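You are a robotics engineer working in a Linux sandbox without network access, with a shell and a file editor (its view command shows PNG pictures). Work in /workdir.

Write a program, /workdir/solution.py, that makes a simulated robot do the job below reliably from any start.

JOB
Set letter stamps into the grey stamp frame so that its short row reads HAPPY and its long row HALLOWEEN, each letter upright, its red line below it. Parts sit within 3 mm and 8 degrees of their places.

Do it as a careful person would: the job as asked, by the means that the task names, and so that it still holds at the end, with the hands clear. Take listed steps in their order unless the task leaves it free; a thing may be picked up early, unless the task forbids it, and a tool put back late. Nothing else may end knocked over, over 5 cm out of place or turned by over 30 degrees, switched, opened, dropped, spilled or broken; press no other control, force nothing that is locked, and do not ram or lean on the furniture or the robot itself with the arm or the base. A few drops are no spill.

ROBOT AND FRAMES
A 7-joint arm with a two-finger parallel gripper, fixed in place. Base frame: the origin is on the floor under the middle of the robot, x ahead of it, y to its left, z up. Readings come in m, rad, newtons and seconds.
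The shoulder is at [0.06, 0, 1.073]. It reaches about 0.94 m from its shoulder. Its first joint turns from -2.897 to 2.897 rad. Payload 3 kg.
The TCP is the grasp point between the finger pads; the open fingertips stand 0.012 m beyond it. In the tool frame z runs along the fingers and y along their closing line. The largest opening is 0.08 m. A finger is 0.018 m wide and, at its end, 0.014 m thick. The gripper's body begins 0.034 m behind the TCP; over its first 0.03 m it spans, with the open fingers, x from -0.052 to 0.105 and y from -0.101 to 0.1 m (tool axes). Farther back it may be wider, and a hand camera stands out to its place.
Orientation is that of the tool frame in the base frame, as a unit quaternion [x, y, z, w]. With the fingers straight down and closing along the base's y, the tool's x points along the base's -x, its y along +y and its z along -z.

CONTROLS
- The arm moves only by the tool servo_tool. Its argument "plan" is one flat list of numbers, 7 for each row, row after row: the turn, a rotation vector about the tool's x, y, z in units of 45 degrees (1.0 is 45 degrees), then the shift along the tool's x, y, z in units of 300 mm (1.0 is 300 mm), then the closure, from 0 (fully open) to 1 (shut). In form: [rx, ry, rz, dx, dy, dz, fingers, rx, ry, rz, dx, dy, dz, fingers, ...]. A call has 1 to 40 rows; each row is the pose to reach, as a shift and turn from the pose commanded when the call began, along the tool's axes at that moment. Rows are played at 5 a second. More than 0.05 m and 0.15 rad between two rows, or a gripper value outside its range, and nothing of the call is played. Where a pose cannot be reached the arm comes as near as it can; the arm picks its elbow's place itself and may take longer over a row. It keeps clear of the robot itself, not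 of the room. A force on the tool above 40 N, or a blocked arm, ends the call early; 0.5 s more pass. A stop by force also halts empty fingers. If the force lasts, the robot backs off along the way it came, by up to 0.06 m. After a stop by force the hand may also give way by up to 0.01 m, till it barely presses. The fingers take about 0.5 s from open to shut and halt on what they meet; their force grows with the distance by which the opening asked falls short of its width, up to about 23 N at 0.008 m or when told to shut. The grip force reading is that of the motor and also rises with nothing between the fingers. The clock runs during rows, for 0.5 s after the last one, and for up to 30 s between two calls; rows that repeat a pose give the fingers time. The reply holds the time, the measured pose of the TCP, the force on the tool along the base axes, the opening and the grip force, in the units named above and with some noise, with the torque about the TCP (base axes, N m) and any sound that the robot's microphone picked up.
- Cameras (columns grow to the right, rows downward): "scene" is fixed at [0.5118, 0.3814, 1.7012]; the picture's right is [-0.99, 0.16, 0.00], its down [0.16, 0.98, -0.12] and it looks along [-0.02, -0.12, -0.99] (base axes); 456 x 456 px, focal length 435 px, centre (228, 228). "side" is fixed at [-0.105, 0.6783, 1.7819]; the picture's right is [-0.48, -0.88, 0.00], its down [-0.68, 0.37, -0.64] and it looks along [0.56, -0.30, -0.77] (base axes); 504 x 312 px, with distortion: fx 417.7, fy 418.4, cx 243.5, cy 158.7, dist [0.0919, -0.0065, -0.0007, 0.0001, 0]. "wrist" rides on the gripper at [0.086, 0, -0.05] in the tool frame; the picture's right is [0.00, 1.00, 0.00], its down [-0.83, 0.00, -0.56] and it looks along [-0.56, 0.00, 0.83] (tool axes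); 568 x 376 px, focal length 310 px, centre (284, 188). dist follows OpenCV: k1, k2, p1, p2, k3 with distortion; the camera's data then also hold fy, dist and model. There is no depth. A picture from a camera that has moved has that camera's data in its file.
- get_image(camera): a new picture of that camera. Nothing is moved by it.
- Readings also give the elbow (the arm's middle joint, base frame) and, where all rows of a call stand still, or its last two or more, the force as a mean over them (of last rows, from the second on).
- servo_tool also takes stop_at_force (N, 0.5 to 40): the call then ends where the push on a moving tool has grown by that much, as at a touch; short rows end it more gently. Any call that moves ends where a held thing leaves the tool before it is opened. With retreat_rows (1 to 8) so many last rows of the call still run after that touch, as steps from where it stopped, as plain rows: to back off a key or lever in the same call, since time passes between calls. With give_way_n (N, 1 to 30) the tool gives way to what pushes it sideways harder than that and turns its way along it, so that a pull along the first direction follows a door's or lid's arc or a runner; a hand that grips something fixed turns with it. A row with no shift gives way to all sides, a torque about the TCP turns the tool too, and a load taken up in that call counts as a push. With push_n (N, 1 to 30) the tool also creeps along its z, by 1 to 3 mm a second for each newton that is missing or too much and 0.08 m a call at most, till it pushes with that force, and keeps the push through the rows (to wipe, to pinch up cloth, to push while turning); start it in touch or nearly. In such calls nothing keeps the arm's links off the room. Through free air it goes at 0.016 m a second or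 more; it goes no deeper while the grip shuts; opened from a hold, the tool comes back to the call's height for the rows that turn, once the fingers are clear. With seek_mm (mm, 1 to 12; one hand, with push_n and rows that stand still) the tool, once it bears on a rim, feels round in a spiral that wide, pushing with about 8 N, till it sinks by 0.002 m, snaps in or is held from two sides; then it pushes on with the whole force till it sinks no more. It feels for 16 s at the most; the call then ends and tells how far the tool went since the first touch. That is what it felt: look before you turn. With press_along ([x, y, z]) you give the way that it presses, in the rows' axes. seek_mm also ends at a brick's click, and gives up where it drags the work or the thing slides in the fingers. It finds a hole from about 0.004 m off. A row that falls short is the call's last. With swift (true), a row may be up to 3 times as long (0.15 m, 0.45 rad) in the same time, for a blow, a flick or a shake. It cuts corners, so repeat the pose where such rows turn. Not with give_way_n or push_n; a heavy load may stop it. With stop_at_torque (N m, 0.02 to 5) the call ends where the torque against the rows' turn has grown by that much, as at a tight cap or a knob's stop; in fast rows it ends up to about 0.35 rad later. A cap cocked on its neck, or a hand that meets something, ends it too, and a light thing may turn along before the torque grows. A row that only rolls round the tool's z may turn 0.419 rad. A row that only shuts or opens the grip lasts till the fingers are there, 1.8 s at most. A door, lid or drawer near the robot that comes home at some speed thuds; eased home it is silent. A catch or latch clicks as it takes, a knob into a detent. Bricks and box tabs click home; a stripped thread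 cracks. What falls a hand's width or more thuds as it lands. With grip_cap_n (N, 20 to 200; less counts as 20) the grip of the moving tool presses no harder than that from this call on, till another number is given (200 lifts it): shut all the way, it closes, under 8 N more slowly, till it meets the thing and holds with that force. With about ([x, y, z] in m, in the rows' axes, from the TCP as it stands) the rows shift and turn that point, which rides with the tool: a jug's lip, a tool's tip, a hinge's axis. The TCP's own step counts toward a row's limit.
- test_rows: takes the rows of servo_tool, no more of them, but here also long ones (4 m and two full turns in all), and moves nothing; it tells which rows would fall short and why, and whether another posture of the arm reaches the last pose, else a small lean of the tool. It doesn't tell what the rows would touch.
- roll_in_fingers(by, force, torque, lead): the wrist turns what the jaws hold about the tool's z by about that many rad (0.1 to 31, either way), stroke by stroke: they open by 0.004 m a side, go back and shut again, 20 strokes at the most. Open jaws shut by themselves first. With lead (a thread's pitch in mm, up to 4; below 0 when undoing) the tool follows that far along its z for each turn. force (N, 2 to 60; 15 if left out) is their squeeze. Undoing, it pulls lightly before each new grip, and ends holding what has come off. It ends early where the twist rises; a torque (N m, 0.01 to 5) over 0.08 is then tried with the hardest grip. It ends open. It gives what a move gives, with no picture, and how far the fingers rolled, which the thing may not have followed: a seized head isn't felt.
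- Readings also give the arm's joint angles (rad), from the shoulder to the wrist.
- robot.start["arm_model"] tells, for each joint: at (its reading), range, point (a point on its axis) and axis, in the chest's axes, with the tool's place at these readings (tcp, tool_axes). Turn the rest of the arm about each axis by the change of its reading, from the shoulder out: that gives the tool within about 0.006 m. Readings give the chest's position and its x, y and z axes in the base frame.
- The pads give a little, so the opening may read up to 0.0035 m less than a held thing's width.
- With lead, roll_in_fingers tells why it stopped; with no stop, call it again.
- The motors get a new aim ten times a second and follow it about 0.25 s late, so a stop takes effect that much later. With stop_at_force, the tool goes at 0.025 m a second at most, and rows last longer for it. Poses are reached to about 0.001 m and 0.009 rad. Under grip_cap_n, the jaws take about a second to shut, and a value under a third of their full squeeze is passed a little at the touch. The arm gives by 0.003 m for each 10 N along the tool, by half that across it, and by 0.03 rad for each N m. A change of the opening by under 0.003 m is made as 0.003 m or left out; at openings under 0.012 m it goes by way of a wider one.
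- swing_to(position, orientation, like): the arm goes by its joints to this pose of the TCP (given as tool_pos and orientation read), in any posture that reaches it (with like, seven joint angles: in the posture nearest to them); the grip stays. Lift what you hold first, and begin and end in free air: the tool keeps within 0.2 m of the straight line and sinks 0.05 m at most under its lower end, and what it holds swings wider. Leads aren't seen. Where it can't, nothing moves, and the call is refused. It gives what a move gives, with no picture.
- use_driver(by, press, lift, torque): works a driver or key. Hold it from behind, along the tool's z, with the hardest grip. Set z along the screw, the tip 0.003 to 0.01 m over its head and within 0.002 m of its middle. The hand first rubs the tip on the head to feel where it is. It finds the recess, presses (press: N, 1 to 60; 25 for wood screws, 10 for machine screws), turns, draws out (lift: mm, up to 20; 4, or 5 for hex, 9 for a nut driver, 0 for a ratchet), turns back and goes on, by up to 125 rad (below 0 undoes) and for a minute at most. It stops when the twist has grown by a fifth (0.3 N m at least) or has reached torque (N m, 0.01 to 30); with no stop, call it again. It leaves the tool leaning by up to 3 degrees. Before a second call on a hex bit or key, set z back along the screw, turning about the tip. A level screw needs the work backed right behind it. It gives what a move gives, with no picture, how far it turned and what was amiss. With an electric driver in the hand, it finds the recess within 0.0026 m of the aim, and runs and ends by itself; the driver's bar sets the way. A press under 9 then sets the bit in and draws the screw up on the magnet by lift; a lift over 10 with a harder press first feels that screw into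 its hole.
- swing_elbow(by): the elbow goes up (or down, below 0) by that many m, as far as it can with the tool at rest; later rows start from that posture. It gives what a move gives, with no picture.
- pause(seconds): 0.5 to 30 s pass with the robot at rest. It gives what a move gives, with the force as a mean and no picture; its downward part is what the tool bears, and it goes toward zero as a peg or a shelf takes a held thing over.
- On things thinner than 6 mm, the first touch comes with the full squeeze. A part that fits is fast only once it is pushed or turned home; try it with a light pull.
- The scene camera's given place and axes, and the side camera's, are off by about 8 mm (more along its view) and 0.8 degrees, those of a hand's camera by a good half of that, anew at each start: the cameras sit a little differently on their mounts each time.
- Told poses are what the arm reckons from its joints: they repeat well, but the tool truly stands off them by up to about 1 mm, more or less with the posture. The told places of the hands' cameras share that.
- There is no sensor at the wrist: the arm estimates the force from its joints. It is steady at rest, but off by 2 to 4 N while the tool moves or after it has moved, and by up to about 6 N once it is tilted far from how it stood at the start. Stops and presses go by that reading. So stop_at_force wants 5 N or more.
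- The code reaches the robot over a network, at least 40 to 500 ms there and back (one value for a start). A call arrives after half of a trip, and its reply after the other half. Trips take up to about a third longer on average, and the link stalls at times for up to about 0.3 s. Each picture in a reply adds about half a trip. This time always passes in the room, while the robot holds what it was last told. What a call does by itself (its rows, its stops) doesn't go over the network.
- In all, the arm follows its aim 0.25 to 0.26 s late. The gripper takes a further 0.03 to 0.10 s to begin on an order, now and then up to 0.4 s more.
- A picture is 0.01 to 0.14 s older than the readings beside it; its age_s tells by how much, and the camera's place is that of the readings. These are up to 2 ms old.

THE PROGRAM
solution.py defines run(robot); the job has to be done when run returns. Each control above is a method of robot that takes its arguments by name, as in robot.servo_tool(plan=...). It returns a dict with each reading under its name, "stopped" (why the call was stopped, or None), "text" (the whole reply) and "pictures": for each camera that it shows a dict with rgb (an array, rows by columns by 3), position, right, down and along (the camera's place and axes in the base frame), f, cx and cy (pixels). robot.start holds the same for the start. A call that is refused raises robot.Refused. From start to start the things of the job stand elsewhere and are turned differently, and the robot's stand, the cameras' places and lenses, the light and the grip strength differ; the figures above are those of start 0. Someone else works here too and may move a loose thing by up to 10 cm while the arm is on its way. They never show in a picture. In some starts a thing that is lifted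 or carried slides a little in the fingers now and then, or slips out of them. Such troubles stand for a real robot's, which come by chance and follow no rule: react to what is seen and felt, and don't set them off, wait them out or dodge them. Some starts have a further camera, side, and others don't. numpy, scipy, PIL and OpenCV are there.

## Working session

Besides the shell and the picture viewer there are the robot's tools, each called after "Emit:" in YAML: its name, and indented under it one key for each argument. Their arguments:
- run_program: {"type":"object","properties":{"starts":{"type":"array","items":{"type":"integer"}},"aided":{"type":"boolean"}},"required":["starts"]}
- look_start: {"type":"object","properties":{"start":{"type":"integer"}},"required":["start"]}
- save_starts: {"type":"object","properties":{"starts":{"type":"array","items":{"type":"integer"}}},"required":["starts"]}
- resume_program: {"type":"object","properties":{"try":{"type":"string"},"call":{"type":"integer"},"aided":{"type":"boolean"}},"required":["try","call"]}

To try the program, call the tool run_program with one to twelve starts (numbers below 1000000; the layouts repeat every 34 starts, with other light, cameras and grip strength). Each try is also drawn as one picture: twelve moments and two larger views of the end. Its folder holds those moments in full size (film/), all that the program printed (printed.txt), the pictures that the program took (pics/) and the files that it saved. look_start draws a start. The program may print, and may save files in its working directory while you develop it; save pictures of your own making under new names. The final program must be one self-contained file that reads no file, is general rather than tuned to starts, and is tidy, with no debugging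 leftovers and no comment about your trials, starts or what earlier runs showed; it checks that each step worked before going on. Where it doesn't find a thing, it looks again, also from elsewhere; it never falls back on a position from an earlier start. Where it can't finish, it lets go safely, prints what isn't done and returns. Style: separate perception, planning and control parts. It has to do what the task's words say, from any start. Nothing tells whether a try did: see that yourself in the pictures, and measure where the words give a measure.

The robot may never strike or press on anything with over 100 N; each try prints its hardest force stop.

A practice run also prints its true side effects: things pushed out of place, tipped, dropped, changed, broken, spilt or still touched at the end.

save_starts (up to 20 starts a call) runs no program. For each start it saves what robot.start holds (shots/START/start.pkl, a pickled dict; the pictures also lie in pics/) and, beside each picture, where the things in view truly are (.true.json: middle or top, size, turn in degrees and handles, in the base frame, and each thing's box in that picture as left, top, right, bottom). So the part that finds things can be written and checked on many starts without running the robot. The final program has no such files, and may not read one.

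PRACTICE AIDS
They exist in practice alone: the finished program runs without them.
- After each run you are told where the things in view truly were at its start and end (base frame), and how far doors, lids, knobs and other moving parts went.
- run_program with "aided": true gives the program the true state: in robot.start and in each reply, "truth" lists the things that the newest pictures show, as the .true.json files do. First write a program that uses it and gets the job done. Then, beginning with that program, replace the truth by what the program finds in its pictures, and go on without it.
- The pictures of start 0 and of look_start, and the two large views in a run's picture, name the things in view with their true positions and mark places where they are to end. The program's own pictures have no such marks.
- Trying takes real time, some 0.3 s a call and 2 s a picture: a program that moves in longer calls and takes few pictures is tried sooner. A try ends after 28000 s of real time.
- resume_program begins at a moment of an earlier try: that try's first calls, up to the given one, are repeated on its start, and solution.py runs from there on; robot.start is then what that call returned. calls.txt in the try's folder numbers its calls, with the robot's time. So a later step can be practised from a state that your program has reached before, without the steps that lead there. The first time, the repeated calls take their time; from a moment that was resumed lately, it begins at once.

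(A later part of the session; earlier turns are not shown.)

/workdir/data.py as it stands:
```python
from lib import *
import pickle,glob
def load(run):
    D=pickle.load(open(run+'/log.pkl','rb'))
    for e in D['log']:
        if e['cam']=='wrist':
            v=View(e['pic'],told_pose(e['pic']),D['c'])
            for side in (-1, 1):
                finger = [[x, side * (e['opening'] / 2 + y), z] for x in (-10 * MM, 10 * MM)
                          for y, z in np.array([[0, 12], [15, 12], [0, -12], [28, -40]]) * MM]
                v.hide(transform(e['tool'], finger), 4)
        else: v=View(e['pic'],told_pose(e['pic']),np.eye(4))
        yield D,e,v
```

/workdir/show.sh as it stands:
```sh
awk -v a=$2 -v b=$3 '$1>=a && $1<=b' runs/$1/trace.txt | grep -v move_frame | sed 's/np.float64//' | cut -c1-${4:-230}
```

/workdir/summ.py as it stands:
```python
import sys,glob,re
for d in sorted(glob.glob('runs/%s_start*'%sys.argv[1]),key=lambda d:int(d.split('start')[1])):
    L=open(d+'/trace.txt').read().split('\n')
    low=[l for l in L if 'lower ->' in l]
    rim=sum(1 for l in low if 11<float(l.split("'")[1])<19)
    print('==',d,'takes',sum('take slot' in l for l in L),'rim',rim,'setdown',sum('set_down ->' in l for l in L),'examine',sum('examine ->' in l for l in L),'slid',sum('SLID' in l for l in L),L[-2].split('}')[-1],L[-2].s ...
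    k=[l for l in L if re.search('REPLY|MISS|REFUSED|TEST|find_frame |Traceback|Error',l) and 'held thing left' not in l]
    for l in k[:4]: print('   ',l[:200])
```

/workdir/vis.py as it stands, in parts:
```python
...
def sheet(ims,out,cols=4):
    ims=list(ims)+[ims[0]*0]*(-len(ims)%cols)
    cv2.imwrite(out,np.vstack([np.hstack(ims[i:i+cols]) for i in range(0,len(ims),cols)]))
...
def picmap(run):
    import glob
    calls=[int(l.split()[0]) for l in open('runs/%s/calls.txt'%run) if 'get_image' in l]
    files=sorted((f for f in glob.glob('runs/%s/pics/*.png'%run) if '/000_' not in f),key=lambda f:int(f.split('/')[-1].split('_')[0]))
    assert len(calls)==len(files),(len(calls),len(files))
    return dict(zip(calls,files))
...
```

```bash
cd /workdir && python3 summ.py 025; sh show.sh 025_start214 33 72 220; python3 - <<'E'
from vis import *
m=picmap('025_start214')
ks=[k for k in m if 35<=k<=62][:9];print(ks)
sheet([cv2.imread(m[k]) for k in ks],'v/a.png',3)
E
```

```text
== runs/025_start204 takes 17 rim 0 setdown 3 examine 1 slid 4  cpu 51 real 580 320 595s
== runs/025_start205 takes 18 rim 2 setdown 3 examine 3 slid 0  cpu 58 real 558 319 572s
    23 36s   REFUSED swing_to it found no way there; nothing moved
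== runs/025_start206 takes 16 rim 0 setdown 2 examine 0 slid 6  cpu 43 real 504 297 522s
== runs/025_start207 takes 16 rim 2 setdown 2 examine 0 slid 3  cpu 46 real 517 286 566s
== runs/025_start208 takes 17 rim 2 setdown 3 examine 0 slid 0  cpu 46 real 550 298 587s
== runs/025_start209 takes 15 rim 0 setdown 1 examine 0 slid 0  cpu 41 real 490 259 539s
== runs/025_start210 takes 15 rim 0 setdown 0 examine 2 slid 3  cpu 43 real 456 263 471s
== runs/025_start211 takes 16 rim 0 setdown 2 examine 0 slid 2  cpu 42 real 474 271 469s
== runs/025_start212 takes 14 rim 3 setdown 0 examine 0 slid 0  cpu 40 real 471 252 426s
== runs/025_start213 takes 15 rim 4 setdown 1 examine 0 slid 0  cpu 42 real 504 273 528s
== runs/025_start214 takes 19 rim 0 setdown 4 examine 3 slid 0  cpu 71 real 673 346 708s
== runs/025_start215 takes 15 rim 0 setdown 1 examine 1 slid 0  cpu 44 real 465 272 458s
36 73s   survey -> ('AABEEHHLLNOPPRSTWY', 0)
36 73s take slot 0 H r0.830 tw7 ln15 z0.7705 sp14 op30 cost 0.39 [-0.0, 0.0, 6.0] p15.0
41 88s   lower -> ('0.3', False, [0.4, -0.2, 0.2], 'foot off', [0.3, 0.2])
43 92s PRINT At letter 1 (H) of HAPPY: the fingers did not get hold of a stamp's head.
50 108s   find_fallen -> ((0, 90), '0.19', [806.6, 351.3, 749.6], array([-0.87, -0.47, -0.12]))
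50 108s   find_fallen -> ((-75, -60, -45, -30, -15, 20, 40, 60), '0.32', [800.3, 353.0, 759.7], array([-0.61,  0.47,  0.64]))
50 108s   examine -> ([783.5, 410.1, 774.7], 'AABEEHLLNOPPRSTWY', 1, [])
57 131s   take_overview -> (2, 10)
67 152s   survey -> ('AABEEHLLNOPPRSTWY', 1)
[36, 39, 46, 48, 50, 51, 54, 56, 59]Traceback (most recent call last):
  File "<stdin>", line 4, in <module>
  File "/workdir/vis.py", line 13, in sheet
    cv2.imwrite(out,np.vstack([np.hstack(ims[i:i+cols]) for i in range(0,len(ims),cols)]))
                               ~~~~~~~~~^^^^^^^^^^^^^^^
    return _nx.concatenate(arrs, 1, dtype=dtype, casting=casting)
           ~~~~~~~~~~~~~~~^^^^^^^^^^^^^^^^^^^^^^^^^^^^^^^^^^^^^^^
ValueError: all the input array dimensions except for the concatenation axis must match exactly, but along dimension 0, the array at index 0 has size 376 and the array at index 2 has size 456
```

View /workdir/v/a.png

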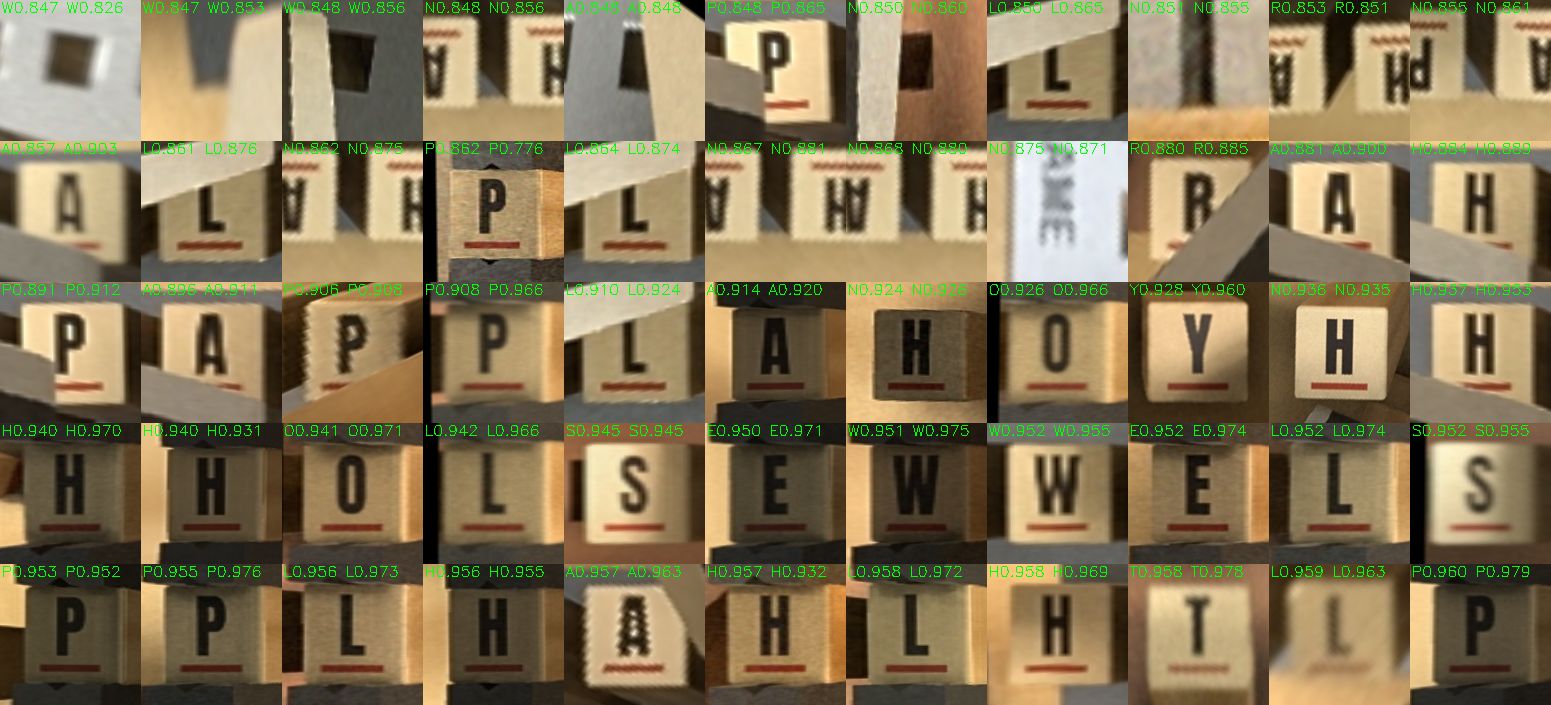

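```bash
cd /workdir && sh show.sh 025_start214 68 100 200; python3 - <<'E'
from vis import *
m=picmap('025_start214')
sheet([cv2.resize(cv2.imread(m[k]),(568,376)) for k in (39,46,48,50,54,56)],'v/a.png',3)
E
```

```text
73 171s   find_fallen -> ((0, 90), '0.76', [817.3, 334.8, 749.9], array([-0.52,  0.85, -0.01]))
73 171s   examine -> ([808.0, 344.2, 759.7], '?AABEEHLLNOPPRSTWY', 0, [])
73 171s take slot 0 H r0.874 tw164 ln-35 z0.7696 sp7 op30 cost 2.23 [0.0, 0.0, 6.0] p-35.0
79 188s   lower -> ('0.2', False, [1.5, 0.1, 2.0], 'foot off', [0.2, -0.0])
81 190s   __init__ -> ('[0.2, 0.0, 5.6] p-34.9', '[0.5, -0.3, 5.7] p-34.9', '')
81 190s   take -> ('open', 0.0195, '[0.5, -0.3, 5.7] p-34.9', [515.9, 749.3, 765.6], (-47.4), [])
84 193s   measure -> (['[0.0, 0.0, 0.0] 0.07', '[-0.1, 0.1, 0.0] 0.07', '[0.1, -0.1, -0.3] 0.07'], '[0.5, -0.3, 5.7] p-34.9', '', [], '')
85 199s   lower -> ('2.5', False, [0.3, -0.1, 4.7], 'foot off', [1.7, 0.1])
86 201s   set_down -> r0.764 tw180 ln-35 z0.7678 sp114
89 205s   survey -> ('?AABEEHLLNOPPRSTWY', 0)
89 205s take slot 0 H r0.768 tw90 ln-0 z0.7707 sp31 op30 cost 0.00 [0.0, 0.0, 6.0] p-0.0
95 217s   lower -> ('0.2', False, [0.2, -0.6, -0.2], 'foot off', [-0.2, -0.3])
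97 218s   __init__ -> ('[0.1, 0.0, 6.1] p0.1', '[-0.1, -0.3, 6.0] p0.0', '')
97 218s   take -> ('open', 0.0195, '[-0.1, -0.3, 6.0] p0.0', [524.7, 612.4, 766.7], (-36.7), [])
99 221s   measure -> (['[0.0, 0.0, 0.0] 0.25', '[0.0, 0.1, 0.0] 0.25', '[-0.2, 0.2, 0.6] 0.25'], '[-0.1, -0.3, 6.0] p0.0', '', [], '')
100 227s   lower -> ('3.4', True, [0.1, -2.7, 0.0], 'foot off', [1.1, -0.2])
```

View /workdir/v/a.png

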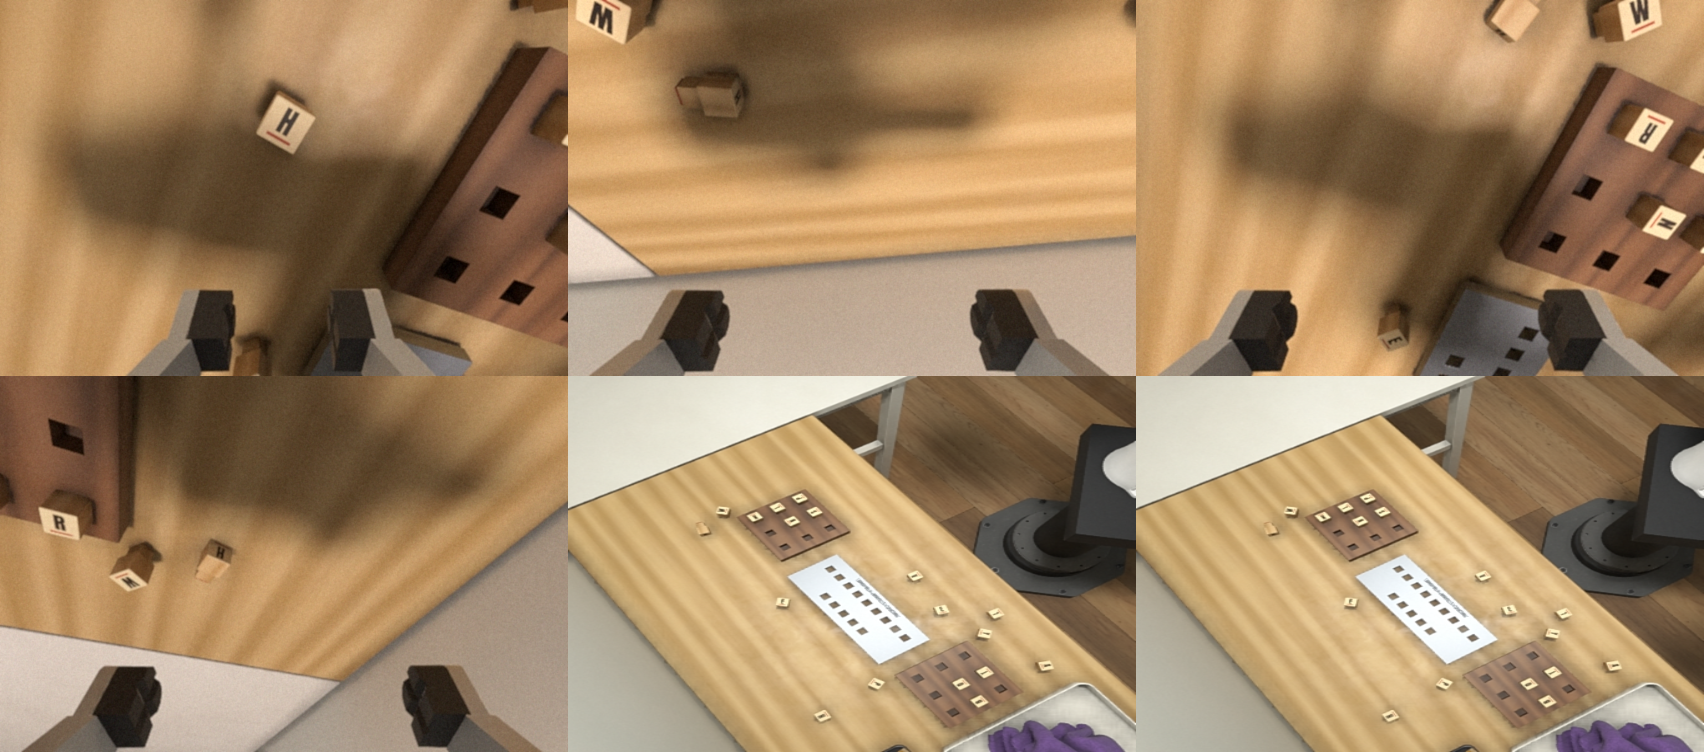

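Emit:
run_program:
  starts: [216,217,218,219,220,221,222,223,224,225,226]

```text
start 216: the program ran to its end; ended at 625 s after 369 calls; force stops 0; side effects: none; picture: runs/026_start216/film.png
truly, at the start (base frame, m): stamp frame middle [0.467, 0.373, 0.748], turned -45.0 degrees; letter h stamp middle [0.287, 0.277, 0.757], turned 33.0 degrees; letter a stamp middle [0.563, 0.5, 0.757], turned -106.0 degrees; letter p stamp middle [0.311, 0.339, 0.757], turned -53.0 degrees; letter p stamp middle [0.628, 0.116, 0.764], turned -45.0 degrees; letter y stamp middle [0.328, 0.656, 0.757], turned -162.0 degrees; letter h stamp middle [0.691, 0.355, 0.757], turned -64.0 degrees; letter a stamp middle [0.745, 0.292, 0.757], turned 33.0 degrees; letter l stamp middle [0.392, 0.646, 0.757], turned 102.0 degrees; letter l stamp middle [0.661, 0.149, 0.764], turned -45.0 degrees; letter o stamp middle [0.288, 0.522, 0.764], turned -45.0 degrees; letter w stamp middle [0.372, 0.262, 0.757], turned 118.0 degrees; letter e stamp middle [0.153, 0.39, 0.757], turned -10.0 degrees; letter e stamp middle [0.493, 0.492, 0.757], turned -25.0 degrees; letter n stamp middle [0.628, 0.182, 0.764], turned 135.0 degrees; letter s stamp middle [0.595, 0.149, 0.764], turned -45.0 degrees
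truly, at the end (base frame, m): stamp frame middle [0.467, 0.373, 0.748], turned -45.0 degrees; letter h stamp middle [0.378, 0.436, 0.758], turned -45.0 degrees; letter a stamp middle [0.469, 0.412, 0.758], turned -46.0 degrees; letter p stamp middle [0.487, 0.393, 0.758], turned -46.0 degrees; letter p stamp middle [0.507, 0.373, 0.758], turned -45.0 degrees; letter y stamp middle [0.525, 0.354, 0.758], turned -45.0 degrees; letter h stamp middle [0.45, 0.431, 0.758], turned -45.0 degrees; letter a stamp middle [0.396, 0.417, 0.758], turned -45.0 degrees; letter l stamp middle [0.434, 0.378, 0.758], turned -46.0 degrees; letter l stamp middle [0.415, 0.398, 0.758], turned -46.0 degrees; letter o stamp middle [0.453, 0.359, 0.758], turned -46.0 degrees; letter w stamp middle [0.472, 0.339, 0.758], turned -45.0 degrees; letter e stamp middle [0.491, 0.321, 0.758], turned -46.0 degrees; letter e stamp middle [0.51, 0.301, 0.758], turned -46.0 degrees; letter n stamp middle [0.529, 0.282, 0.758], turned -46.0 degrees; letter s stamp middle [0.595, 0.149, 0.764], turned -45.0 degrees
[138] At letter 1 (H) of HALLOWEEN: the H is not where it stood.
[189] At letter 1 (H) of HALLOWEEN: no open place was found to put a stamp down.
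[369] Done: the frame reads HAPPY / HALLOWEEN.

start 217: the program ran to its end; ended at 593 s after 329 calls; force stops 0; side effects: none; picture: runs/026_start217/film.png
truly, at the start (base frame, m): stamp frame middle [0.473, 0.428, 0.748], turned -41.0 degrees; letter h stamp middle [0.304, 0.361, 0.757], turned -45.0 degrees; letter a stamp middle [0.207, 0.453, 0.757], turned 122.0 degrees; letter p stamp middle [0.492, 0.542, 0.757], turned 115.0 degrees; letter p stamp middle [0.628, 0.187, 0.764], turned -45.0 degrees; letter y stamp middle [0.245, 0.38, 0.757], turned 87.0 degrees; letter h stamp middle [0.709, 0.378, 0.757], turned 111.0 degrees; letter a stamp middle [0.298, 0.417, 0.757], turned 87.0 degrees; letter l stamp middle [0.536, 0.675, 0.757], turned -39.0 degrees; letter l stamp middle [0.661, 0.22, 0.764], turned -45.0 degrees; letter o stamp middle [0.276, 0.593, 0.764], turned -46.0 degrees; letter w stamp middle [0.415, 0.35, 0.757], turned -80.0 degrees; letter e stamp middle [0.434, 0.671, 0.757], turned -7.0 degrees; letter e stamp middle [0.561, 0.579, 0.757], turned 8.0 degrees; letter n stamp middle [0.628, 0.253, 0.764], turned 135.0 degrees; letter t stamp middle [0.243, 0.56, 0.764], turned -46.0 degrees
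truly, at the end (base frame, m): stamp frame middle [0.472, 0.428, 0.748], turned -41.0 degrees; letter h stamp middle [0.45, 0.485, 0.758], turned -42.0 degrees; letter a stamp middle [0.398, 0.466, 0.758], turned -42.0 degrees; letter p stamp middle [0.511, 0.431, 0.758], turned -41.0 degrees; letter p stamp middle [0.491, 0.449, 0.758], turned -41.0 degrees; letter y stamp middle [0.531, 0.414, 0.758], turned -41.0 degrees; letter h stamp middle [0.378, 0.484, 0.758], turned -41.0 degrees; letter a stamp middle [0.47, 0.467, 0.758], turned -41.0 degrees; letter l stamp middle [0.439, 0.431, 0.758], turned -41.0 degrees; letter l stamp middle [0.419, 0.448, 0.758], turned -41.0 degrees; letter o stamp middle [0.459, 0.413, 0.758], turned -41.0 degrees; letter w stamp middle [0.48, 0.395, 0.758], turned -41.0 degrees; letter e stamp middle [0.5, 0.378, 0.758], turned -41.0 degrees; letter e stamp middle [0.52, 0.36, 0.758], turned -41.0 degrees; letter n stamp middle [0.541, 0.342, 0.758], turned -41.0 degrees; letter s stamp middle [0.595, 0.22, 0.764], turned -45.0 degrees
[49] At letter 1 (H) of HAPPY: the H is not where it stood.
[329] Done: the frame reads HAPPY / HALLOWEEN.

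start 218: the program ran to its end; ended at 408 s after 241 calls; force stops 0; side effects: none; picture: runs/026_start218/film.png
truly, at the start (base frame, m): stamp frame middle [0.548, 0.439, 0.748], turned -49.0 degrees; letter h stamp middle [0.352, 0.388, 0.757], turned 142.0 degrees; letter a stamp middle [0.4, 0.424, 0.757], turned -76.0 degrees; letter p stamp middle [0.382, 0.731, 0.757], turned -150.0 degrees; letter p stamp middle [0.699, 0.187, 0.764], turned -45.0 degrees; letter y stamp middle [0.457, 0.694, 0.757], turned 80.0 degrees; letter h stamp middle [0.552, 0.199, 0.757], turned 10.0 degrees; letter a stamp middle [0.533, 0.6, 0.757], turned -22.0 degrees; letter l stamp middle [0.28, 0.479, 0.757], turned 14.0 degrees; letter l stamp middle [0.732, 0.22, 0.764], turned -45.0 degrees; letter o stamp middle [0.359, 0.593, 0.764], turned -45.0 degrees; letter w stamp middle [0.742, 0.366, 0.757], turned -169.0 degrees; letter e stamp middle [0.605, 0.542, 0.757], turned 65.0 degrees; letter e stamp middle [0.55, 0.14, 0.757], turned 48.0 degrees; letter n stamp middle [0.699, 0.253, 0.764], turned 135.0 degrees; letter s stamp middle [0.665, 0.22, 0.764], turned -45.0 degrees
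truly, at the end (base frame, m): stamp frame middle [0.548, 0.439, 0.748], turned -49.0 degrees; letter h stamp middle [0.461, 0.507, 0.758], turned -49.0 degrees; letter a stamp middle [0.551, 0.478, 0.758], turned -49.0 degrees; letter p stamp middle [0.586, 0.438, 0.758], turned -48.0 degrees; letter p stamp middle [0.569, 0.458, 0.758], turned -48.0 degrees; letter y stamp middle [0.604, 0.417, 0.758], turned -49.0 degrees; letter h stamp middle [0.533, 0.498, 0.758], turned -48.0 degrees; letter a stamp middle [0.479, 0.487, 0.758], turned -48.0 degrees; letter l stamp middle [0.497, 0.467, 0.758], turned -49.0 degrees; letter l stamp middle [0.514, 0.446, 0.758], turned -48.0 degrees; letter o stamp middle [0.533, 0.426, 0.758], turned -48.0 degrees; letter w stamp middle [0.55, 0.406, 0.758], turned -49.0 degrees; letter e stamp middle [0.568, 0.386, 0.758], turned -49.0 degrees; letter e stamp middle [0.586, 0.366, 0.758], turned -48.0 degrees; letter n stamp middle [0.604, 0.345, 0.758], turned -48.0 degrees; letter s stamp middle [0.665, 0.22, 0.764], turned -45.0 degrees
[241] Done: the frame reads HAPPY / HALLOWEEN.

start 219: the program ran to its end; ended at 567 s after 310 calls; force stops 0; side effects: none; picture: runs/026_start219/film.png
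truly, at the start (base frame, m): stamp frame middle [0.407, 0.528, 0.748], turned -43.0 degrees; letter h stamp middle [0.326, 0.462, 0.757], turned -99.0 degrees; letter a stamp middle [0.267, 0.483, 0.757], turned 116.0 degrees; letter p stamp middle [0.147, 0.536, 0.757], turned 179.0 degrees; letter p stamp middle [0.559, 0.265, 0.764], turned -43.0 degrees; letter y stamp middle [0.42, 0.648, 0.757], turned 26.0 degrees; letter h stamp middle [0.41, 0.351, 0.757], turned -125.0 degrees; letter a stamp middle [0.747, 0.4, 0.757], turned -145.0 degrees; letter l stamp middle [0.318, 0.739, 0.75], turned -38.0 degrees; letter l stamp middle [0.592, 0.299, 0.764], turned -43.0 degrees; letter o stamp middle [0.218, 0.663, 0.764], turned -45.0 degrees; letter w stamp middle [0.694, 0.224, 0.757], turned -27.0 degrees; letter e stamp middle [0.394, 0.719, 0.757], turned -83.0 degrees; letter e stamp middle [0.617, 0.54, 0.757], turned -113.0 degrees; letter n stamp middle [0.557, 0.332, 0.764], turned 137.0 degrees; letter s stamp middle [0.525, 0.297, 0.764], turned -43.0 degrees
truly, at the end (base frame, m): stamp frame middle [0.407, 0.528, 0.748], turned -43.0 degrees; letter h stamp middle [0.314, 0.586, 0.758], turned -43.0 degrees; letter a stamp middle [0.334, 0.568, 0.758], turned -42.0 degrees; letter p stamp middle [0.426, 0.548, 0.758], turned -43.0 degrees; letter p stamp middle [0.446, 0.53, 0.758], turned -43.0 degrees; letter y stamp middle [0.466, 0.512, 0.758], turned -43.0 degrees; letter h stamp middle [0.386, 0.585, 0.758], turned -43.0 degrees; letter a stamp middle [0.406, 0.567, 0.758], turned -43.0 degrees; letter l stamp middle [0.374, 0.531, 0.758], turned -43.0 degrees; letter l stamp middle [0.354, 0.549, 0.758], turned -42.0 degrees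; letter o stamp middle [0.394, 0.513, 0.758], turned -42.0 degrees; letter w stamp middle [0.413, 0.495, 0.758], turned -43.0 degrees; letter e stamp middle [0.453, 0.458, 0.758], turned -43.0 degrees; letter e stamp middle [0.433, 0.476, 0.758], turned -43.0 degrees; letter n stamp middle [0.473, 0.439, 0.758], turned -43.0 degrees; letter s stamp middle [0.525, 0.297, 0.764], turned -43.0 degrees
[310] Done: the frame reads HAPPY / HALLOWEEN.

start 220: the program ran to its end; ended at 489 s after 273 calls; force stops 0; side effects: none; picture: runs/026_start220/film.png
truly, at the start (base frame, m): stamp frame middle [0.521, 0.358, 0.748], turned -43.0 degrees; letter h stamp middle [0.227, 0.359, 0.757], turned 124.0 degrees; letter a stamp middle [0.516, 0.511, 0.757], turned -169.0 degrees; letter p stamp middle [0.395, 0.579, 0.757], turned -140.0 degrees; letter p stamp middle [0.663, 0.081, 0.764], turned -45.0 degrees; letter y stamp middle [0.338, 0.323, 0.757], turned -5.0 degrees; letter h stamp middle [0.765, 0.236, 0.757], turned -74.0 degrees; letter a stamp middle [0.396, 0.311, 0.757], turned 124.0 degrees; letter l stamp middle [0.477, 0.254, 0.757], turned 91.0 degrees; letter l stamp middle [0.697, 0.114, 0.764], turned -45.0 degrees; letter o stamp middle [0.324, 0.486, 0.764], turned -45.0 degrees; letter w stamp middle [0.512, 0.21, 0.757], turned -168.0 degrees; letter e stamp middle [0.281, 0.294, 0.757], turned -156.0 degrees; letter e stamp middle [0.813, 0.346, 0.757], turned -86.0 degrees; letter n stamp middle [0.663, 0.147, 0.764], turned 135.0 degrees; letter t stamp middle [0.291, 0.453, 0.764], turned -45.0 degrees
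truly, at the end (base frame, m): stamp frame middle [0.521, 0.358, 0.748], turned -43.0 degrees; letter h stamp middle [0.428, 0.417, 0.758], turned -43.0 degrees; letter a stamp middle [0.448, 0.399, 0.758], turned -43.0 degrees; letter p stamp middle [0.54, 0.379, 0.758], turned -43.0 degrees; letter p stamp middle [0.56, 0.36, 0.758], turned -42.0 degrees; letter y stamp middle [0.58, 0.342, 0.758], turned -43.0 degrees; letter h stamp middle [0.501, 0.416, 0.758], turned -43.0 degrees; letter a stamp middle [0.521, 0.397, 0.758], turned -43.0 degrees; letter l stamp middle [0.488, 0.362, 0.758], turned -42.0 degrees; letter l stamp middle [0.468, 0.38, 0.758], turned -43.0 degrees; letter o stamp middle [0.508, 0.344, 0.758], turned -43.0 degrees; letter w stamp middle [0.528, 0.325, 0.758], turned -43.0 degrees; letter e stamp middle [0.547, 0.307, 0.758], turned -42.0 degrees; letter e stamp middle [0.566, 0.288, 0.758], turned -43.0 degrees; letter n stamp middle [0.586, 0.27, 0.758], turned -43.0 degrees; letter s stamp middle [0.63, 0.114, 0.764], turned -45.0 degrees
[273] Done: the frame reads HAPPY / HALLOWEEN.

start 221: the program ran to its end; ended at 525 s after 274 calls; force stops 0; side effects: none; picture: runs/026_start221/film.png
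truly, at the start (base frame, m): stamp frame middle [0.501, 0.447, 0.748], turned -48.0 degrees; letter h stamp middle [0.478, 0.669, 0.757], turned 100.0 degrees; letter a stamp middle [0.209, 0.514, 0.757], turned -151.0 degrees; letter p stamp middle [0.44, 0.733, 0.757], turned -172.0 degrees; letter p stamp middle [0.663, 0.222, 0.764], turned -45.0 degrees; letter y stamp middle [0.543, 0.582, 0.757], turned 52.0 degrees; letter h stamp middle [0.413, 0.349, 0.757], turned 93.0 degrees; letter a stamp middle [0.673, 0.508, 0.757], turned -144.0 degrees; letter l stamp middle [0.307, 0.445, 0.757], turned -38.0 degrees; letter l stamp middle [0.697, 0.255, 0.764], turned -45.0 degrees; letter o stamp middle [0.324, 0.628, 0.764], turned -45.0 degrees; letter w stamp middle [0.432, 0.267, 0.757], turned -147.0 degrees; letter e stamp middle [0.388, 0.411, 0.757], turned 29.0 degrees; letter e stamp middle [0.548, 0.233, 0.757], turned -169.0 degrees; letter n stamp middle [0.663, 0.288, 0.764], turned 135.0 degrees; letter s stamp middle [0.63, 0.255, 0.764], turned -45.0 degrees
truly, at the end (base frame, m): stamp frame middle [0.501, 0.447, 0.748], turned -48.0 degrees; letter h stamp middle [0.414, 0.514, 0.758], turned -48.0 degrees; letter a stamp middle [0.504, 0.487, 0.758], turned -48.0 degrees; letter p stamp middle [0.54, 0.446, 0.758], turned -48.0 degrees; letter p stamp middle [0.522, 0.466, 0.758], turned -48.0 degrees; letter y stamp middle [0.558, 0.426, 0.758], turned -48.0 degrees; letter h stamp middle [0.485, 0.506, 0.758], turned -48.0 degrees; letter a stamp middle [0.432, 0.494, 0.758], turned -48.0 degrees; letter l stamp middle [0.451, 0.474, 0.758], turned -49.0 degrees; letter l stamp middle [0.468, 0.454, 0.758], turned -48.0 degrees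; letter o stamp middle [0.486, 0.434, 0.758], turned -48.0 degrees; letter w stamp middle [0.504, 0.414, 0.758], turned -48.0 degrees; letter e stamp middle [0.522, 0.394, 0.758], turned -48.0 degrees; letter e stamp middle [0.54, 0.374, 0.758], turned -48.0 degrees; letter n stamp middle [0.559, 0.354, 0.758], turned -49.0 degrees; letter s stamp middle [0.63, 0.255, 0.764], turned -45.0 degrees
[274] Done: the frame reads HAPPY / HALLOWEEN.

start 222: the program ran to its end; ended at 524 s after 295 calls; force stops 0; side effects: none; picture: runs/026_start222/film.png
truly, at the start (base frame, m): stamp frame middle [0.514, 0.472, 0.748], turned -36.0 degrees; letter h stamp middle [0.436, 0.713, 0.757], turned 114.0 degrees; letter a stamp middle [0.3, 0.449, 0.757], turned 20.0 degrees; letter p stamp middle [0.391, 0.359, 0.757], turned -163.0 degrees; letter p stamp middle [0.663, 0.222, 0.764], turned -45.0 degrees; letter y stamp middle [0.263, 0.475, 0.757], turned 97.0 degrees; letter h stamp middle [0.383, 0.426, 0.757], turned -77.0 degrees; letter a stamp middle [0.609, 0.143, 0.757], turned 74.0 degrees; letter l stamp middle [0.356, 0.769, 0.757], turned -155.0 degrees; letter l stamp middle [0.697, 0.255, 0.764], turned -45.0 degrees; letter o stamp middle [0.324, 0.628, 0.764], turned -45.0 degrees; letter w stamp middle [0.734, 0.464, 0.757], turned 42.0 degrees; letter e stamp middle [0.496, 0.314, 0.757], turned 124.0 degrees; letter e stamp middle [0.701, 0.618, 0.757], turned 134.0 degrees; letter n stamp middle [0.663, 0.288, 0.764], turned 135.0 degrees; letter s stamp middle [0.63, 0.255, 0.764], turned -45.0 degrees
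truly, at the end (base frame, m): stamp frame middle [0.514, 0.472, 0.748], turned -36.0 degrees; letter h stamp middle [0.415, 0.519, 0.758], turned -36.0 degrees; letter a stamp middle [0.509, 0.51, 0.758], turned -36.0 degrees; letter p stamp middle [0.531, 0.495, 0.758], turned -35.0 degrees; letter p stamp middle [0.553, 0.479, 0.758], turned -36.0 degrees; letter y stamp middle [0.574, 0.463, 0.758], turned -35.0 degrees; letter h stamp middle [0.487, 0.526, 0.758], turned -35.0 degrees; letter a stamp middle [0.437, 0.503, 0.758], turned -36.0 degrees; letter l stamp middle [0.481, 0.471, 0.758], turned -36.0 degrees; letter l stamp middle [0.459, 0.487, 0.758], turned -36.0 degrees; letter o stamp middle [0.503, 0.456, 0.758], turned -36.0 degrees; letter w stamp middle [0.524, 0.44, 0.758], turned -36.0 degrees; letter e stamp middle [0.546, 0.424, 0.758], turned -36.0 degrees; letter e stamp middle [0.568, 0.408, 0.758], turned -36.0 degrees; letter n stamp middle [0.59, 0.392, 0.758], turned -36.0 degrees; letter s stamp middle [0.63, 0.255, 0.764], turned -45.0 degrees
[295] Done: the frame reads HAPPY / HALLOWEEN.

start 223: the program ran to its end; ended at 636 s after 292 calls; force stops 0; side effects: none; picture: runs/026_start223/film.png
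truly, at the start (base frame, m): stamp frame middle [0.542, 0.432, 0.748], turned -44.0 degrees; letter h stamp middle [0.598, 0.52, 0.757], turned 62.0 degrees; letter a stamp middle [0.509, 0.695, 0.757], turned -66.0 degrees; letter p stamp middle [0.483, 0.346, 0.757], turned 69.0 degrees; letter p stamp middle [0.709, 0.182, 0.764], turned -44.0 degrees; letter y stamp middle [0.3, 0.458, 0.757], turned 44.0 degrees; letter h stamp middle [0.477, 0.257, 0.757], turned 50.0 degrees; letter a stamp middle [0.496, 0.207, 0.757], turned 117.0 degrees; letter l stamp middle [0.584, 0.704, 0.757], turned 158.0 degrees; letter l stamp middle [0.742, 0.216, 0.764], turned -44.0 degrees; letter o stamp middle [0.337, 0.588, 0.764], turned -50.0 degrees; letter w stamp middle [0.409, 0.378, 0.757], turned 97.0 degrees; letter e stamp middle [0.585, 0.629, 0.757], turned -120.0 degrees; letter e stamp middle [0.321, 0.394, 0.757], turned 5.0 degrees; letter n stamp middle [0.708, 0.248, 0.764], turned 136.0 degrees; letter s stamp middle [0.675, 0.215, 0.764], turned -44.0 degrees
truly, at the end (base frame, m): stamp frame middle [0.542, 0.432, 0.748], turned -44.0 degrees; letter h stamp middle [0.522, 0.49, 0.758], turned -44.0 degrees; letter a stamp middle [0.469, 0.474, 0.758], turned -45.0 degrees; letter p stamp middle [0.581, 0.433, 0.758], turned -45.0 degrees; letter p stamp middle [0.561, 0.452, 0.758], turned -45.0 degrees; letter y stamp middle [0.6, 0.415, 0.758], turned -45.0 degrees; letter h stamp middle [0.45, 0.493, 0.758], turned -44.0 degrees; letter a stamp middle [0.542, 0.471, 0.758], turned -45.0 degrees; letter l stamp middle [0.508, 0.436, 0.758], turned -44.0 degrees; letter l stamp middle [0.489, 0.455, 0.758], turned -45.0 degrees; letter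 o stamp middle [0.528, 0.417, 0.758], turned -45.0 degrees; letter w stamp middle [0.547, 0.399, 0.758], turned -44.0 degrees; letter e stamp middle [0.586, 0.361, 0.758], turned -45.0 degrees; letter e stamp middle [0.567, 0.38, 0.758], turned -45.0 degrees; letter n stamp middle [0.605, 0.342, 0.758], turned -44.0 degrees; letter s stamp middle [0.675, 0.214, 0.764], turned -44.0 degrees
[78] At letter 3 (P) of HAPPY: the stamp slipped out of the fingers.
[292] Done: the frame reads HAPPY / HALLOWEEN.

start 224: the program ran to its end; ended at 508 s after 274 calls; force stops 0; side effects: none; picture: runs/026_start224/film.png
truly, at the start (base frame, m): stamp frame middle [0.627, 0.024, 0.748], turned -84.0 degrees; letter h stamp middle [0.435, 0.225, 0.757], turned 25.0 degrees; letter a stamp middle [0.703, 0.268, 0.75], turned -152.0 degrees; letter p stamp middle [0.518, 0.054, 0.757], turned 71.0 degrees; letter p stamp middle [0.532, -0.254, 0.764], turned -91.0 degrees; letter y stamp middle [0.463, 0.145, 0.757], turned -149.0 degrees; letter h stamp middle [0.416, 0.069, 0.757], turned 36.0 degrees; letter a stamp middle [0.456, -0.337, 0.757], turned 36.0 degrees; letter l stamp middle [0.62, 0.312, 0.764], turned -90.0 degrees; letter l stamp middle [0.579, -0.255, 0.764], turned -91.0 degrees; letter o stamp middle [0.573, 0.265, 0.764], turned -90.0 degrees; letter w stamp middle [0.409, -0.248, 0.757], turned -16.0 degrees; letter e stamp middle [0.474, 0.278, 0.757], turned -76.0 degrees; letter e stamp middle [0.402, -0.078, 0.757], turned 148.0 degrees; letter n stamp middle [0.579, -0.208, 0.764], turned 89.0 degrees; letter t stamp middle [0.526, 0.265, 0.764], turned -90.0 degrees
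truly, at the end (base frame, m): stamp frame middle [0.627, 0.024, 0.748], turned -84.0 degrees; letter h stamp middle [0.65, 0.081, 0.758], turned -85.0 degrees; letter a stamp middle [0.703, 0.268, 0.75], turned -152.0 degrees; letter p stamp middle [0.658, 0.0, 0.758], turned -84.0 degrees; letter p stamp middle [0.655, 0.026, 0.758], turned -85.0 degrees; letter y stamp middle [0.661, -0.027, 0.758], turned -85.0 degrees; letter h stamp middle [0.596, 0.129, 0.758], turned -85.0 degrees; letter a stamp middle [0.652, 0.053, 0.758], turned -84.0 degrees; letter l stamp middle [0.604, 0.048, 0.758], turned -84.0 degrees; letter l stamp middle [0.602, 0.076, 0.758], turned -84.0 degrees; letter o stamp middle [0.607, 0.022, 0.758], turned -84.0 degrees; letter w stamp middle [0.61, -0.005, 0.758], turned -84.0 degrees; letter e stamp middle [0.615, -0.059, 0.758], turned -84.0 degrees; letter e stamp middle [0.613, -0.032, 0.758], turned -84.0 degrees; letter n stamp middle [0.619, -0.085, 0.758], turned -84.0 degrees; right stamp rack middle [0.579, -0.208, 0.751], turned -91.0 degrees
[274] Not done: letter 2 (A) of HALLOWEEN is not set.

start 225: the program ran to its end; ended at 476 s after 276 calls; force stops 0; side effects: none; picture: runs/026_start225/film.png
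truly, at the start (base frame, m): stamp frame middle [0.621, 0.444, 0.748], turned -45.0 degrees; letter h stamp middle [0.41, 0.401, 0.757], turned 78.0 degrees; letter a stamp middle [0.555, 0.697, 0.757], turned -170.0 degrees; letter p stamp middle [0.543, 0.332, 0.757], turned 159.0 degrees; letter p stamp middle [0.769, 0.187, 0.764], turned -45.0 degrees; letter y stamp middle [0.475, 0.362, 0.757], turned -53.0 degrees; letter h stamp middle [0.643, 0.553, 0.757], turned 16.0 degrees; letter a stamp middle [0.901, 0.232, 0.757], turned 170.0 degrees; letter l stamp middle [0.44, 0.335, 0.757], turned -180.0 degrees; letter l stamp middle [0.803, 0.22, 0.764], turned -45.0 degrees; letter o stamp middle [0.43, 0.593, 0.764], turned -45.0 degrees; letter w stamp middle [0.542, 0.246, 0.757], turned -10.0 degrees; letter e stamp middle [0.485, 0.44, 0.757], turned 32.0 degrees; letter e stamp middle [0.629, 0.242, 0.757], turned -173.0 degrees; letter n stamp middle [0.769, 0.253, 0.764], turned 135.0 degrees; letter t stamp middle [0.397, 0.559, 0.764], turned -45.0 degrees
truly, at the end (base frame, m): stamp frame middle [0.621, 0.444, 0.748], turned -45.0 degrees; letter h stamp middle [0.53, 0.506, 0.758], turned -45.0 degrees; letter a stamp middle [0.621, 0.483, 0.758], turned -45.0 degrees; letter p stamp middle [0.64, 0.464, 0.758], turned -45.0 degrees; letter p stamp middle [0.66, 0.445, 0.758], turned -45.0 degrees; letter y stamp middle [0.679, 0.425, 0.758], turned -45.0 degrees; letter h stamp middle [0.602, 0.503, 0.758], turned -45.0 degrees; letter a stamp middle [0.55, 0.487, 0.758], turned -45.0 degrees; letter l stamp middle [0.568, 0.468, 0.758], turned -45.0 degrees; letter l stamp middle [0.588, 0.449, 0.758], turned -45.0 degrees; letter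 o stamp middle [0.606, 0.43, 0.758], turned -45.0 degrees; letter w stamp middle [0.626, 0.41, 0.758], turned -45.0 degrees; letter e stamp middle [0.645, 0.392, 0.758], turned -45.0 degrees; letter e stamp middle [0.664, 0.373, 0.758], turned -45.0 degrees; letter n stamp middle [0.683, 0.354, 0.758], turned -45.0 degrees; letter s stamp middle [0.736, 0.22, 0.764], turned -45.0 degrees
[276] Done: the frame reads HAPPY / HALLOWEEN.

start 226: the program ran to its end; ended at 879 s after 391 calls; force stops 0; side effects: none; picture: runs/026_start226/film.png
truly, at the start (base frame, m): stamp frame middle [0.479, 0.515, 0.748], turned -45.0 degrees; letter h stamp middle [0.485, 0.644, 0.757], turned 80.0 degrees; letter a stamp middle [0.172, 0.624, 0.757], turned 101.0 degrees; letter p stamp middle [0.445, 0.666, 0.757], turned -81.0 degrees; letter p stamp middle [0.628, 0.257, 0.764], turned -45.0 degrees; letter y stamp middle [0.419, 0.71, 0.757], turned 10.0 degrees; letter h stamp middle [0.628, 0.551, 0.757], turned -104.0 degrees; letter a stamp middle [0.367, 0.39, 0.757], turned 16.0 degrees; letter l stamp middle [0.242, 0.754, 0.75], turned 40.0 degrees; letter l stamp middle [0.661, 0.291, 0.764], turned -45.0 degrees; letter o stamp middle [0.289, 0.663, 0.764], turned -45.0 degrees; letter w stamp middle [0.434, 0.428, 0.757], turned -99.0 degrees; letter e stamp middle [0.261, 0.548, 0.757], turned -116.0 degrees; letter e stamp middle [0.362, 0.513, 0.757], turned -121.0 degrees; letter n stamp middle [0.628, 0.324, 0.764], turned 135.0 degrees; letter s stamp middle [0.595, 0.291, 0.764], turned -45.0 degrees
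truly, at the end (base frame, m): stamp frame middle [0.479, 0.515, 0.748], turned -45.0 degrees; letter h stamp middle [0.389, 0.577, 0.758], turned -44.0 degrees; letter a stamp middle [0.408, 0.558, 0.758], turned -45.0 degrees; letter p stamp middle [0.5, 0.535, 0.758], turned -45.0 degrees; letter p stamp middle [0.518, 0.516, 0.758], turned -45.0 degrees; letter y stamp middle [0.538, 0.497, 0.758], turned -45.0 degrees; letter h stamp middle [0.461, 0.573, 0.758], turned -45.0 degrees; letter a stamp middle [0.48, 0.554, 0.758], turned -45.0 degrees; letter l stamp middle [0.447, 0.52, 0.758], turned -45.0 degrees; letter l stamp middle [0.427, 0.539, 0.758], turned -45.0 degrees; letter o stamp middle [0.466, 0.501, 0.758], turned -45.0 degrees; letter w stamp middle [0.484, 0.482, 0.758], turned -45.0 degrees; letter e stamp middle [0.522, 0.443, 0.758], turned -45.0 degrees; letter e stamp middle [0.503, 0.463, 0.758], turned -45.0 degrees; letter n stamp middle [0.542, 0.424, 0.758], turned -45.0 degrees; letter s stamp middle [0.595, 0.291, 0.764], turned -45.0 degrees
[329] At letter 4 (L) of HALLOWEEN: the hand met something on its way down.
[391] Done: the frame reads HAPPY / HALLOWEEN.
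```

```bash
cd /workdir && python3 summ.py 026; grep -E "examine|find_fallen|survey|overview|check_frame" runs/026_start224/trace.txt | cut -c1-170; echo; sh show.sh 026_start216 138 200 200 | grep -v "__init__\|measure" | cut -c1-210 | head -32
```

```text
== runs/026_start216 takes 19 rim 1 setdown 3 examine 3 slid 0  cpu 81 real 623 369 625s
    176 305s   TEST would fall short: row 4, 5, 6, 7 (row 4: joint 5, 6 at its end (1 is at the shoulder); short by 0.002 m and 0.052 rad; another posture of the arm reaches the last pose)
    177 305s   TEST would fall short: row 4, 5, 6, 7, 8 (row 4: joint 5, 6 at its end (1 is at the shoulder); short by 0.004 m and 0.157 rad; another posture of the arm reaches the last pose)
    178 305s   TEST would fall short: row 4, 5, 6, 7, 8 (row 4: joint 5, 6 at its end (1 is at the shoulder); short by 0.003 m and 0.175 rad; another posture of the arm reaches the last pose)
    179 305s   TEST would fall short: row 4, 5, 6, 7 (row 4: joint 5, 6 at its end (1 is at the shoulder); short by 0.021 m and 0.192 rad; another posture of the arm reaches the last pose)
== runs/026_start217 takes 18 rim 8 setdown 3 examine 2 slid 0  cpu 56 real 598 329 593s
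== runs/026_start218 takes 14 rim 0 setdown 0 examine 0 slid 2  cpu 43 real 423 241 408s
== runs/026_start219 takes 17 rim 3 setdown 3 examine 2 slid 0  cpu 60 real 577 310 566s
== runs/026_start220 takes 15 rim 2 setdown 1 examine 0 slid 0  cpu 50 real 473 273 489s
== runs/026_start221 takes 16 rim 0 setdown 2 examine 0 slid 0  cpu 46 real 508 274 525s
== runs/026_start222 takes 17 rim 1 setdown 3 examine 0 slid 2  cpu 50 real 524 295 524s
== runs/026_start223 takes 17 rim 0 setdown 2 examine 1 slid 1  cpu 51 real 558 292 636s
== runs/026_start224 takes 13 rim 3 setdown 0 examine 1 slid 0  cpu 55 real 496 274 508s
== runs/026_start225 takes 16 rim 0 setdown 2 examine 0 slid 0  cpu 48 real 460 276 476s
== runs/026_start226 takes 17 rim 0 setdown 2 examine 19 slid 1  cpu 234 real 877 391 879s
26 44s   take_overview -> (2, 13)
46 89s   survey -> ('ABEEHHLLNOPPRSTWY', 1)
52 98s   find_fallen -> ((0, 90), '0.54', [864.9, 407.8, 752.4], array([-0.24,  0.01, -0.97]))
52 98s   examine -> ([888.6, 387.7, 762.7], '?ABEEHHLLNOPPRSTWY', 0, [])
255 477s   check_frame -> [6]
261 486s   check_frame -> [6]
267 496s   check_frame -> [6]
273 505s   check_frame -> [6]
274 508s times {'calibrate': 3.8, 'take_overview': 0.6, 'find_faces': 30.4, 'plan_views': 1.6, 'passage': 0.5, 'survey': 10.1, 'find_fallen': 1.1, 'examine': 3.6, 'plan_g

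138 226s PRINT At letter 1 (H) of HALLOWEEN: the H is not where it stood.
145 237s   find_fallen -> ((0, 90), '0.34', [232.4, 248.1, 744.1], array([ 0.47, -0.88,  0.01]))
145 237s   find_fallen -> ((-75, -60, -45, -30, -15, 20, 40, 60), '0.34', [227.0, 263.2, 754.7], array([-0.62,  0.75, -0.22]))
145 237s   examine -> ([287.2, 276.7, 774.9], 'AABEEHLLNOPPRSTWY', 1, [])
152 256s   take_overview -> (2, 10)
164 277s   survey -> ('AABEEHLLNOPPRSTWY', 1)
170 290s   find_fallen -> ((0, 90), '0.84', [328.6, 359.5, 749.8], array([-0.97,  0.24,  0.01]))
170 290s   examine -> ([339.3, 356.8, 760.4], '?AABEEHLLNOPPRSTWY', 0, [])
170 290s take slot 5 ? r0.447 tw-68 ln30 z0.7567 sp358 op30 cost 2.19 [0.0, 0.0, 8.0] p-60.0
173 304s   lower -> ('-0.3', False, [1.5, 0.4, 1.9], 'foot off', [0.1, 0.7])
175 305s   take -> ('open', 0.0195, '[-0.5, -0.2, 7.5] p-60.0', [328.6, 359.5, 749.8], (-171.5), [])
176 305s   TEST would fall short: row 4, 5, 6, 7 (row 4: joint 5, 6 at its end (1 is at the shoulder); short by 0.002 m and 0.052 rad; another posture of the arm reaches the last pose)
177 305s   TEST would fall short: row 4, 5, 6, 7, 8 (row 4: joint 5, 6 at its end (1 is at the shoulder); short by 0.004 m and 0.157 rad; another posture of the arm reaches the last pose)
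178 305s   TEST would fall short: row 4, 5, 6, 7, 8 (row 4: joint 5, 6 at its end (1 is at the shoulder); short by 0.003 m and 0.175 rad; another posture of the arm reaches the last pose)
179 305s   TEST would fall short: row 4, 5, 6, 7 (row 4: joint 5, 6 at its end (1 is at the shoulder); short by 0.021 m and 0.192 rad; another posture of the arm reaches the last pose)
180 305s   TEST would fall short: row 4, 5, 6, 7 (row 4: joint 5, 6 at its end (1 is at the shoulder); short by 0.007 m and 0.07 rad; another posture of the arm reaches the last pose)
181 305s   TEST would fall short: row 3, 4, 5, 6, 7 (row 3: joint 5, 6 at its end (1 is at the shoulder); short by 0.009 m and 0.105 rad; another posture of the arm reaches the last pose)
182 305s   TEST would fall short: row 2, 3, 4, 5, 6, 7 (row 2: joint 5, 6 at its end (1 is at the shoulder); short by 0.012 m and 0.07 rad; another posture of the arm reaches the last pose)
183 305s   TEST would fall short: row 2, 3, 4, 5, 6, 7 (row 2: joint 5, 6 at its end (1 is at the shoulder); short by 0.011 m and 0.052 rad; another posture of the arm reaches the last pose)
184 305s   TEST would fall short: row 4, 5, 6, 7, 8, 9, 10 (row 4: joint 5, 6 at its end (1 is at the shoulder); short by 0.012 m and 0.122 rad; another posture of the arm reaches the last pose)
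185 305s   TEST would fall short: row 4, 5, 6, 7 (row 4: joint 5, 6 at its end (1 is at the shoulder); short by 0.015 m and 0.122 rad; another posture of the arm reaches the last pose)
186 305s   TEST would fall short: row 2, 3, 4, 5, 6, 7 (row 2: joint 5, 6 at its end (1 is at the shoulder); short by 0.012 m and 0.07 rad; another posture of the arm reaches the last pose)
187 305s   TEST would fall short: row 2, 3, 4, 5, 6, 7 (row 2: joint 5, 6 at its end (1 is at the shoulder); short by 0.012 m and 0.07 rad; another posture of the arm reaches the last pose)
188 307s   lower -> ('0.2', False, [2.1, 1.3, 1.1], 'foot off', [0.2, -0.2])
189 308s PRINT At letter 1 (H) of HALLOWEEN: no open place was found to put a stamp down.
191 312s   REPLY None ['tool_pos: [0.3401, 0.3536, 0.8421]', 'force: [0.3, 1.2, -0.6]', 'opening: 0.0798', 'grip_force: 0.0', 'out of reach, approached as far as the arm can: row 5 (row 5: joint 5, 6 
191 312s   MISS r0.459 tw-63 ln-12 z0.8879 sp324 [12.8, 1.9, 49.6, -11.0, -432.3, -10.7] []
192 312s   REPLY None ['tool_pos: [0.3395, 0.3527, 0.846]', 'force: [1.1, 0.2, -0.7]', 'opening: 0.0798', 'grip_force: 0.0', 'out of reach, approached as far as the arm can: row 1 (row 1: joint 5, 6 a
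192 312s   MISS r0.451 tw-65 ln13 z0.9799 sp359 [30.0, -2.5, 130.5, 0.5, 2.0, 2.0] []
199 326s   find_fallen -> ((0, 90), '0.80', [328.1, 359.3, 749.7], array([-0.97,  0.24, -0.01]))
199 326s   examine -> ([328.3, 359.1, 750.2], '?AABEEHLLNOPPRSTWY', 0, [])
199 326s take slot 5 ? r0.447 tw-68 ln30 z0.7567 sp358 op30 cost 2.19 [0.0, 0.0, 8.0] p-60.0
```

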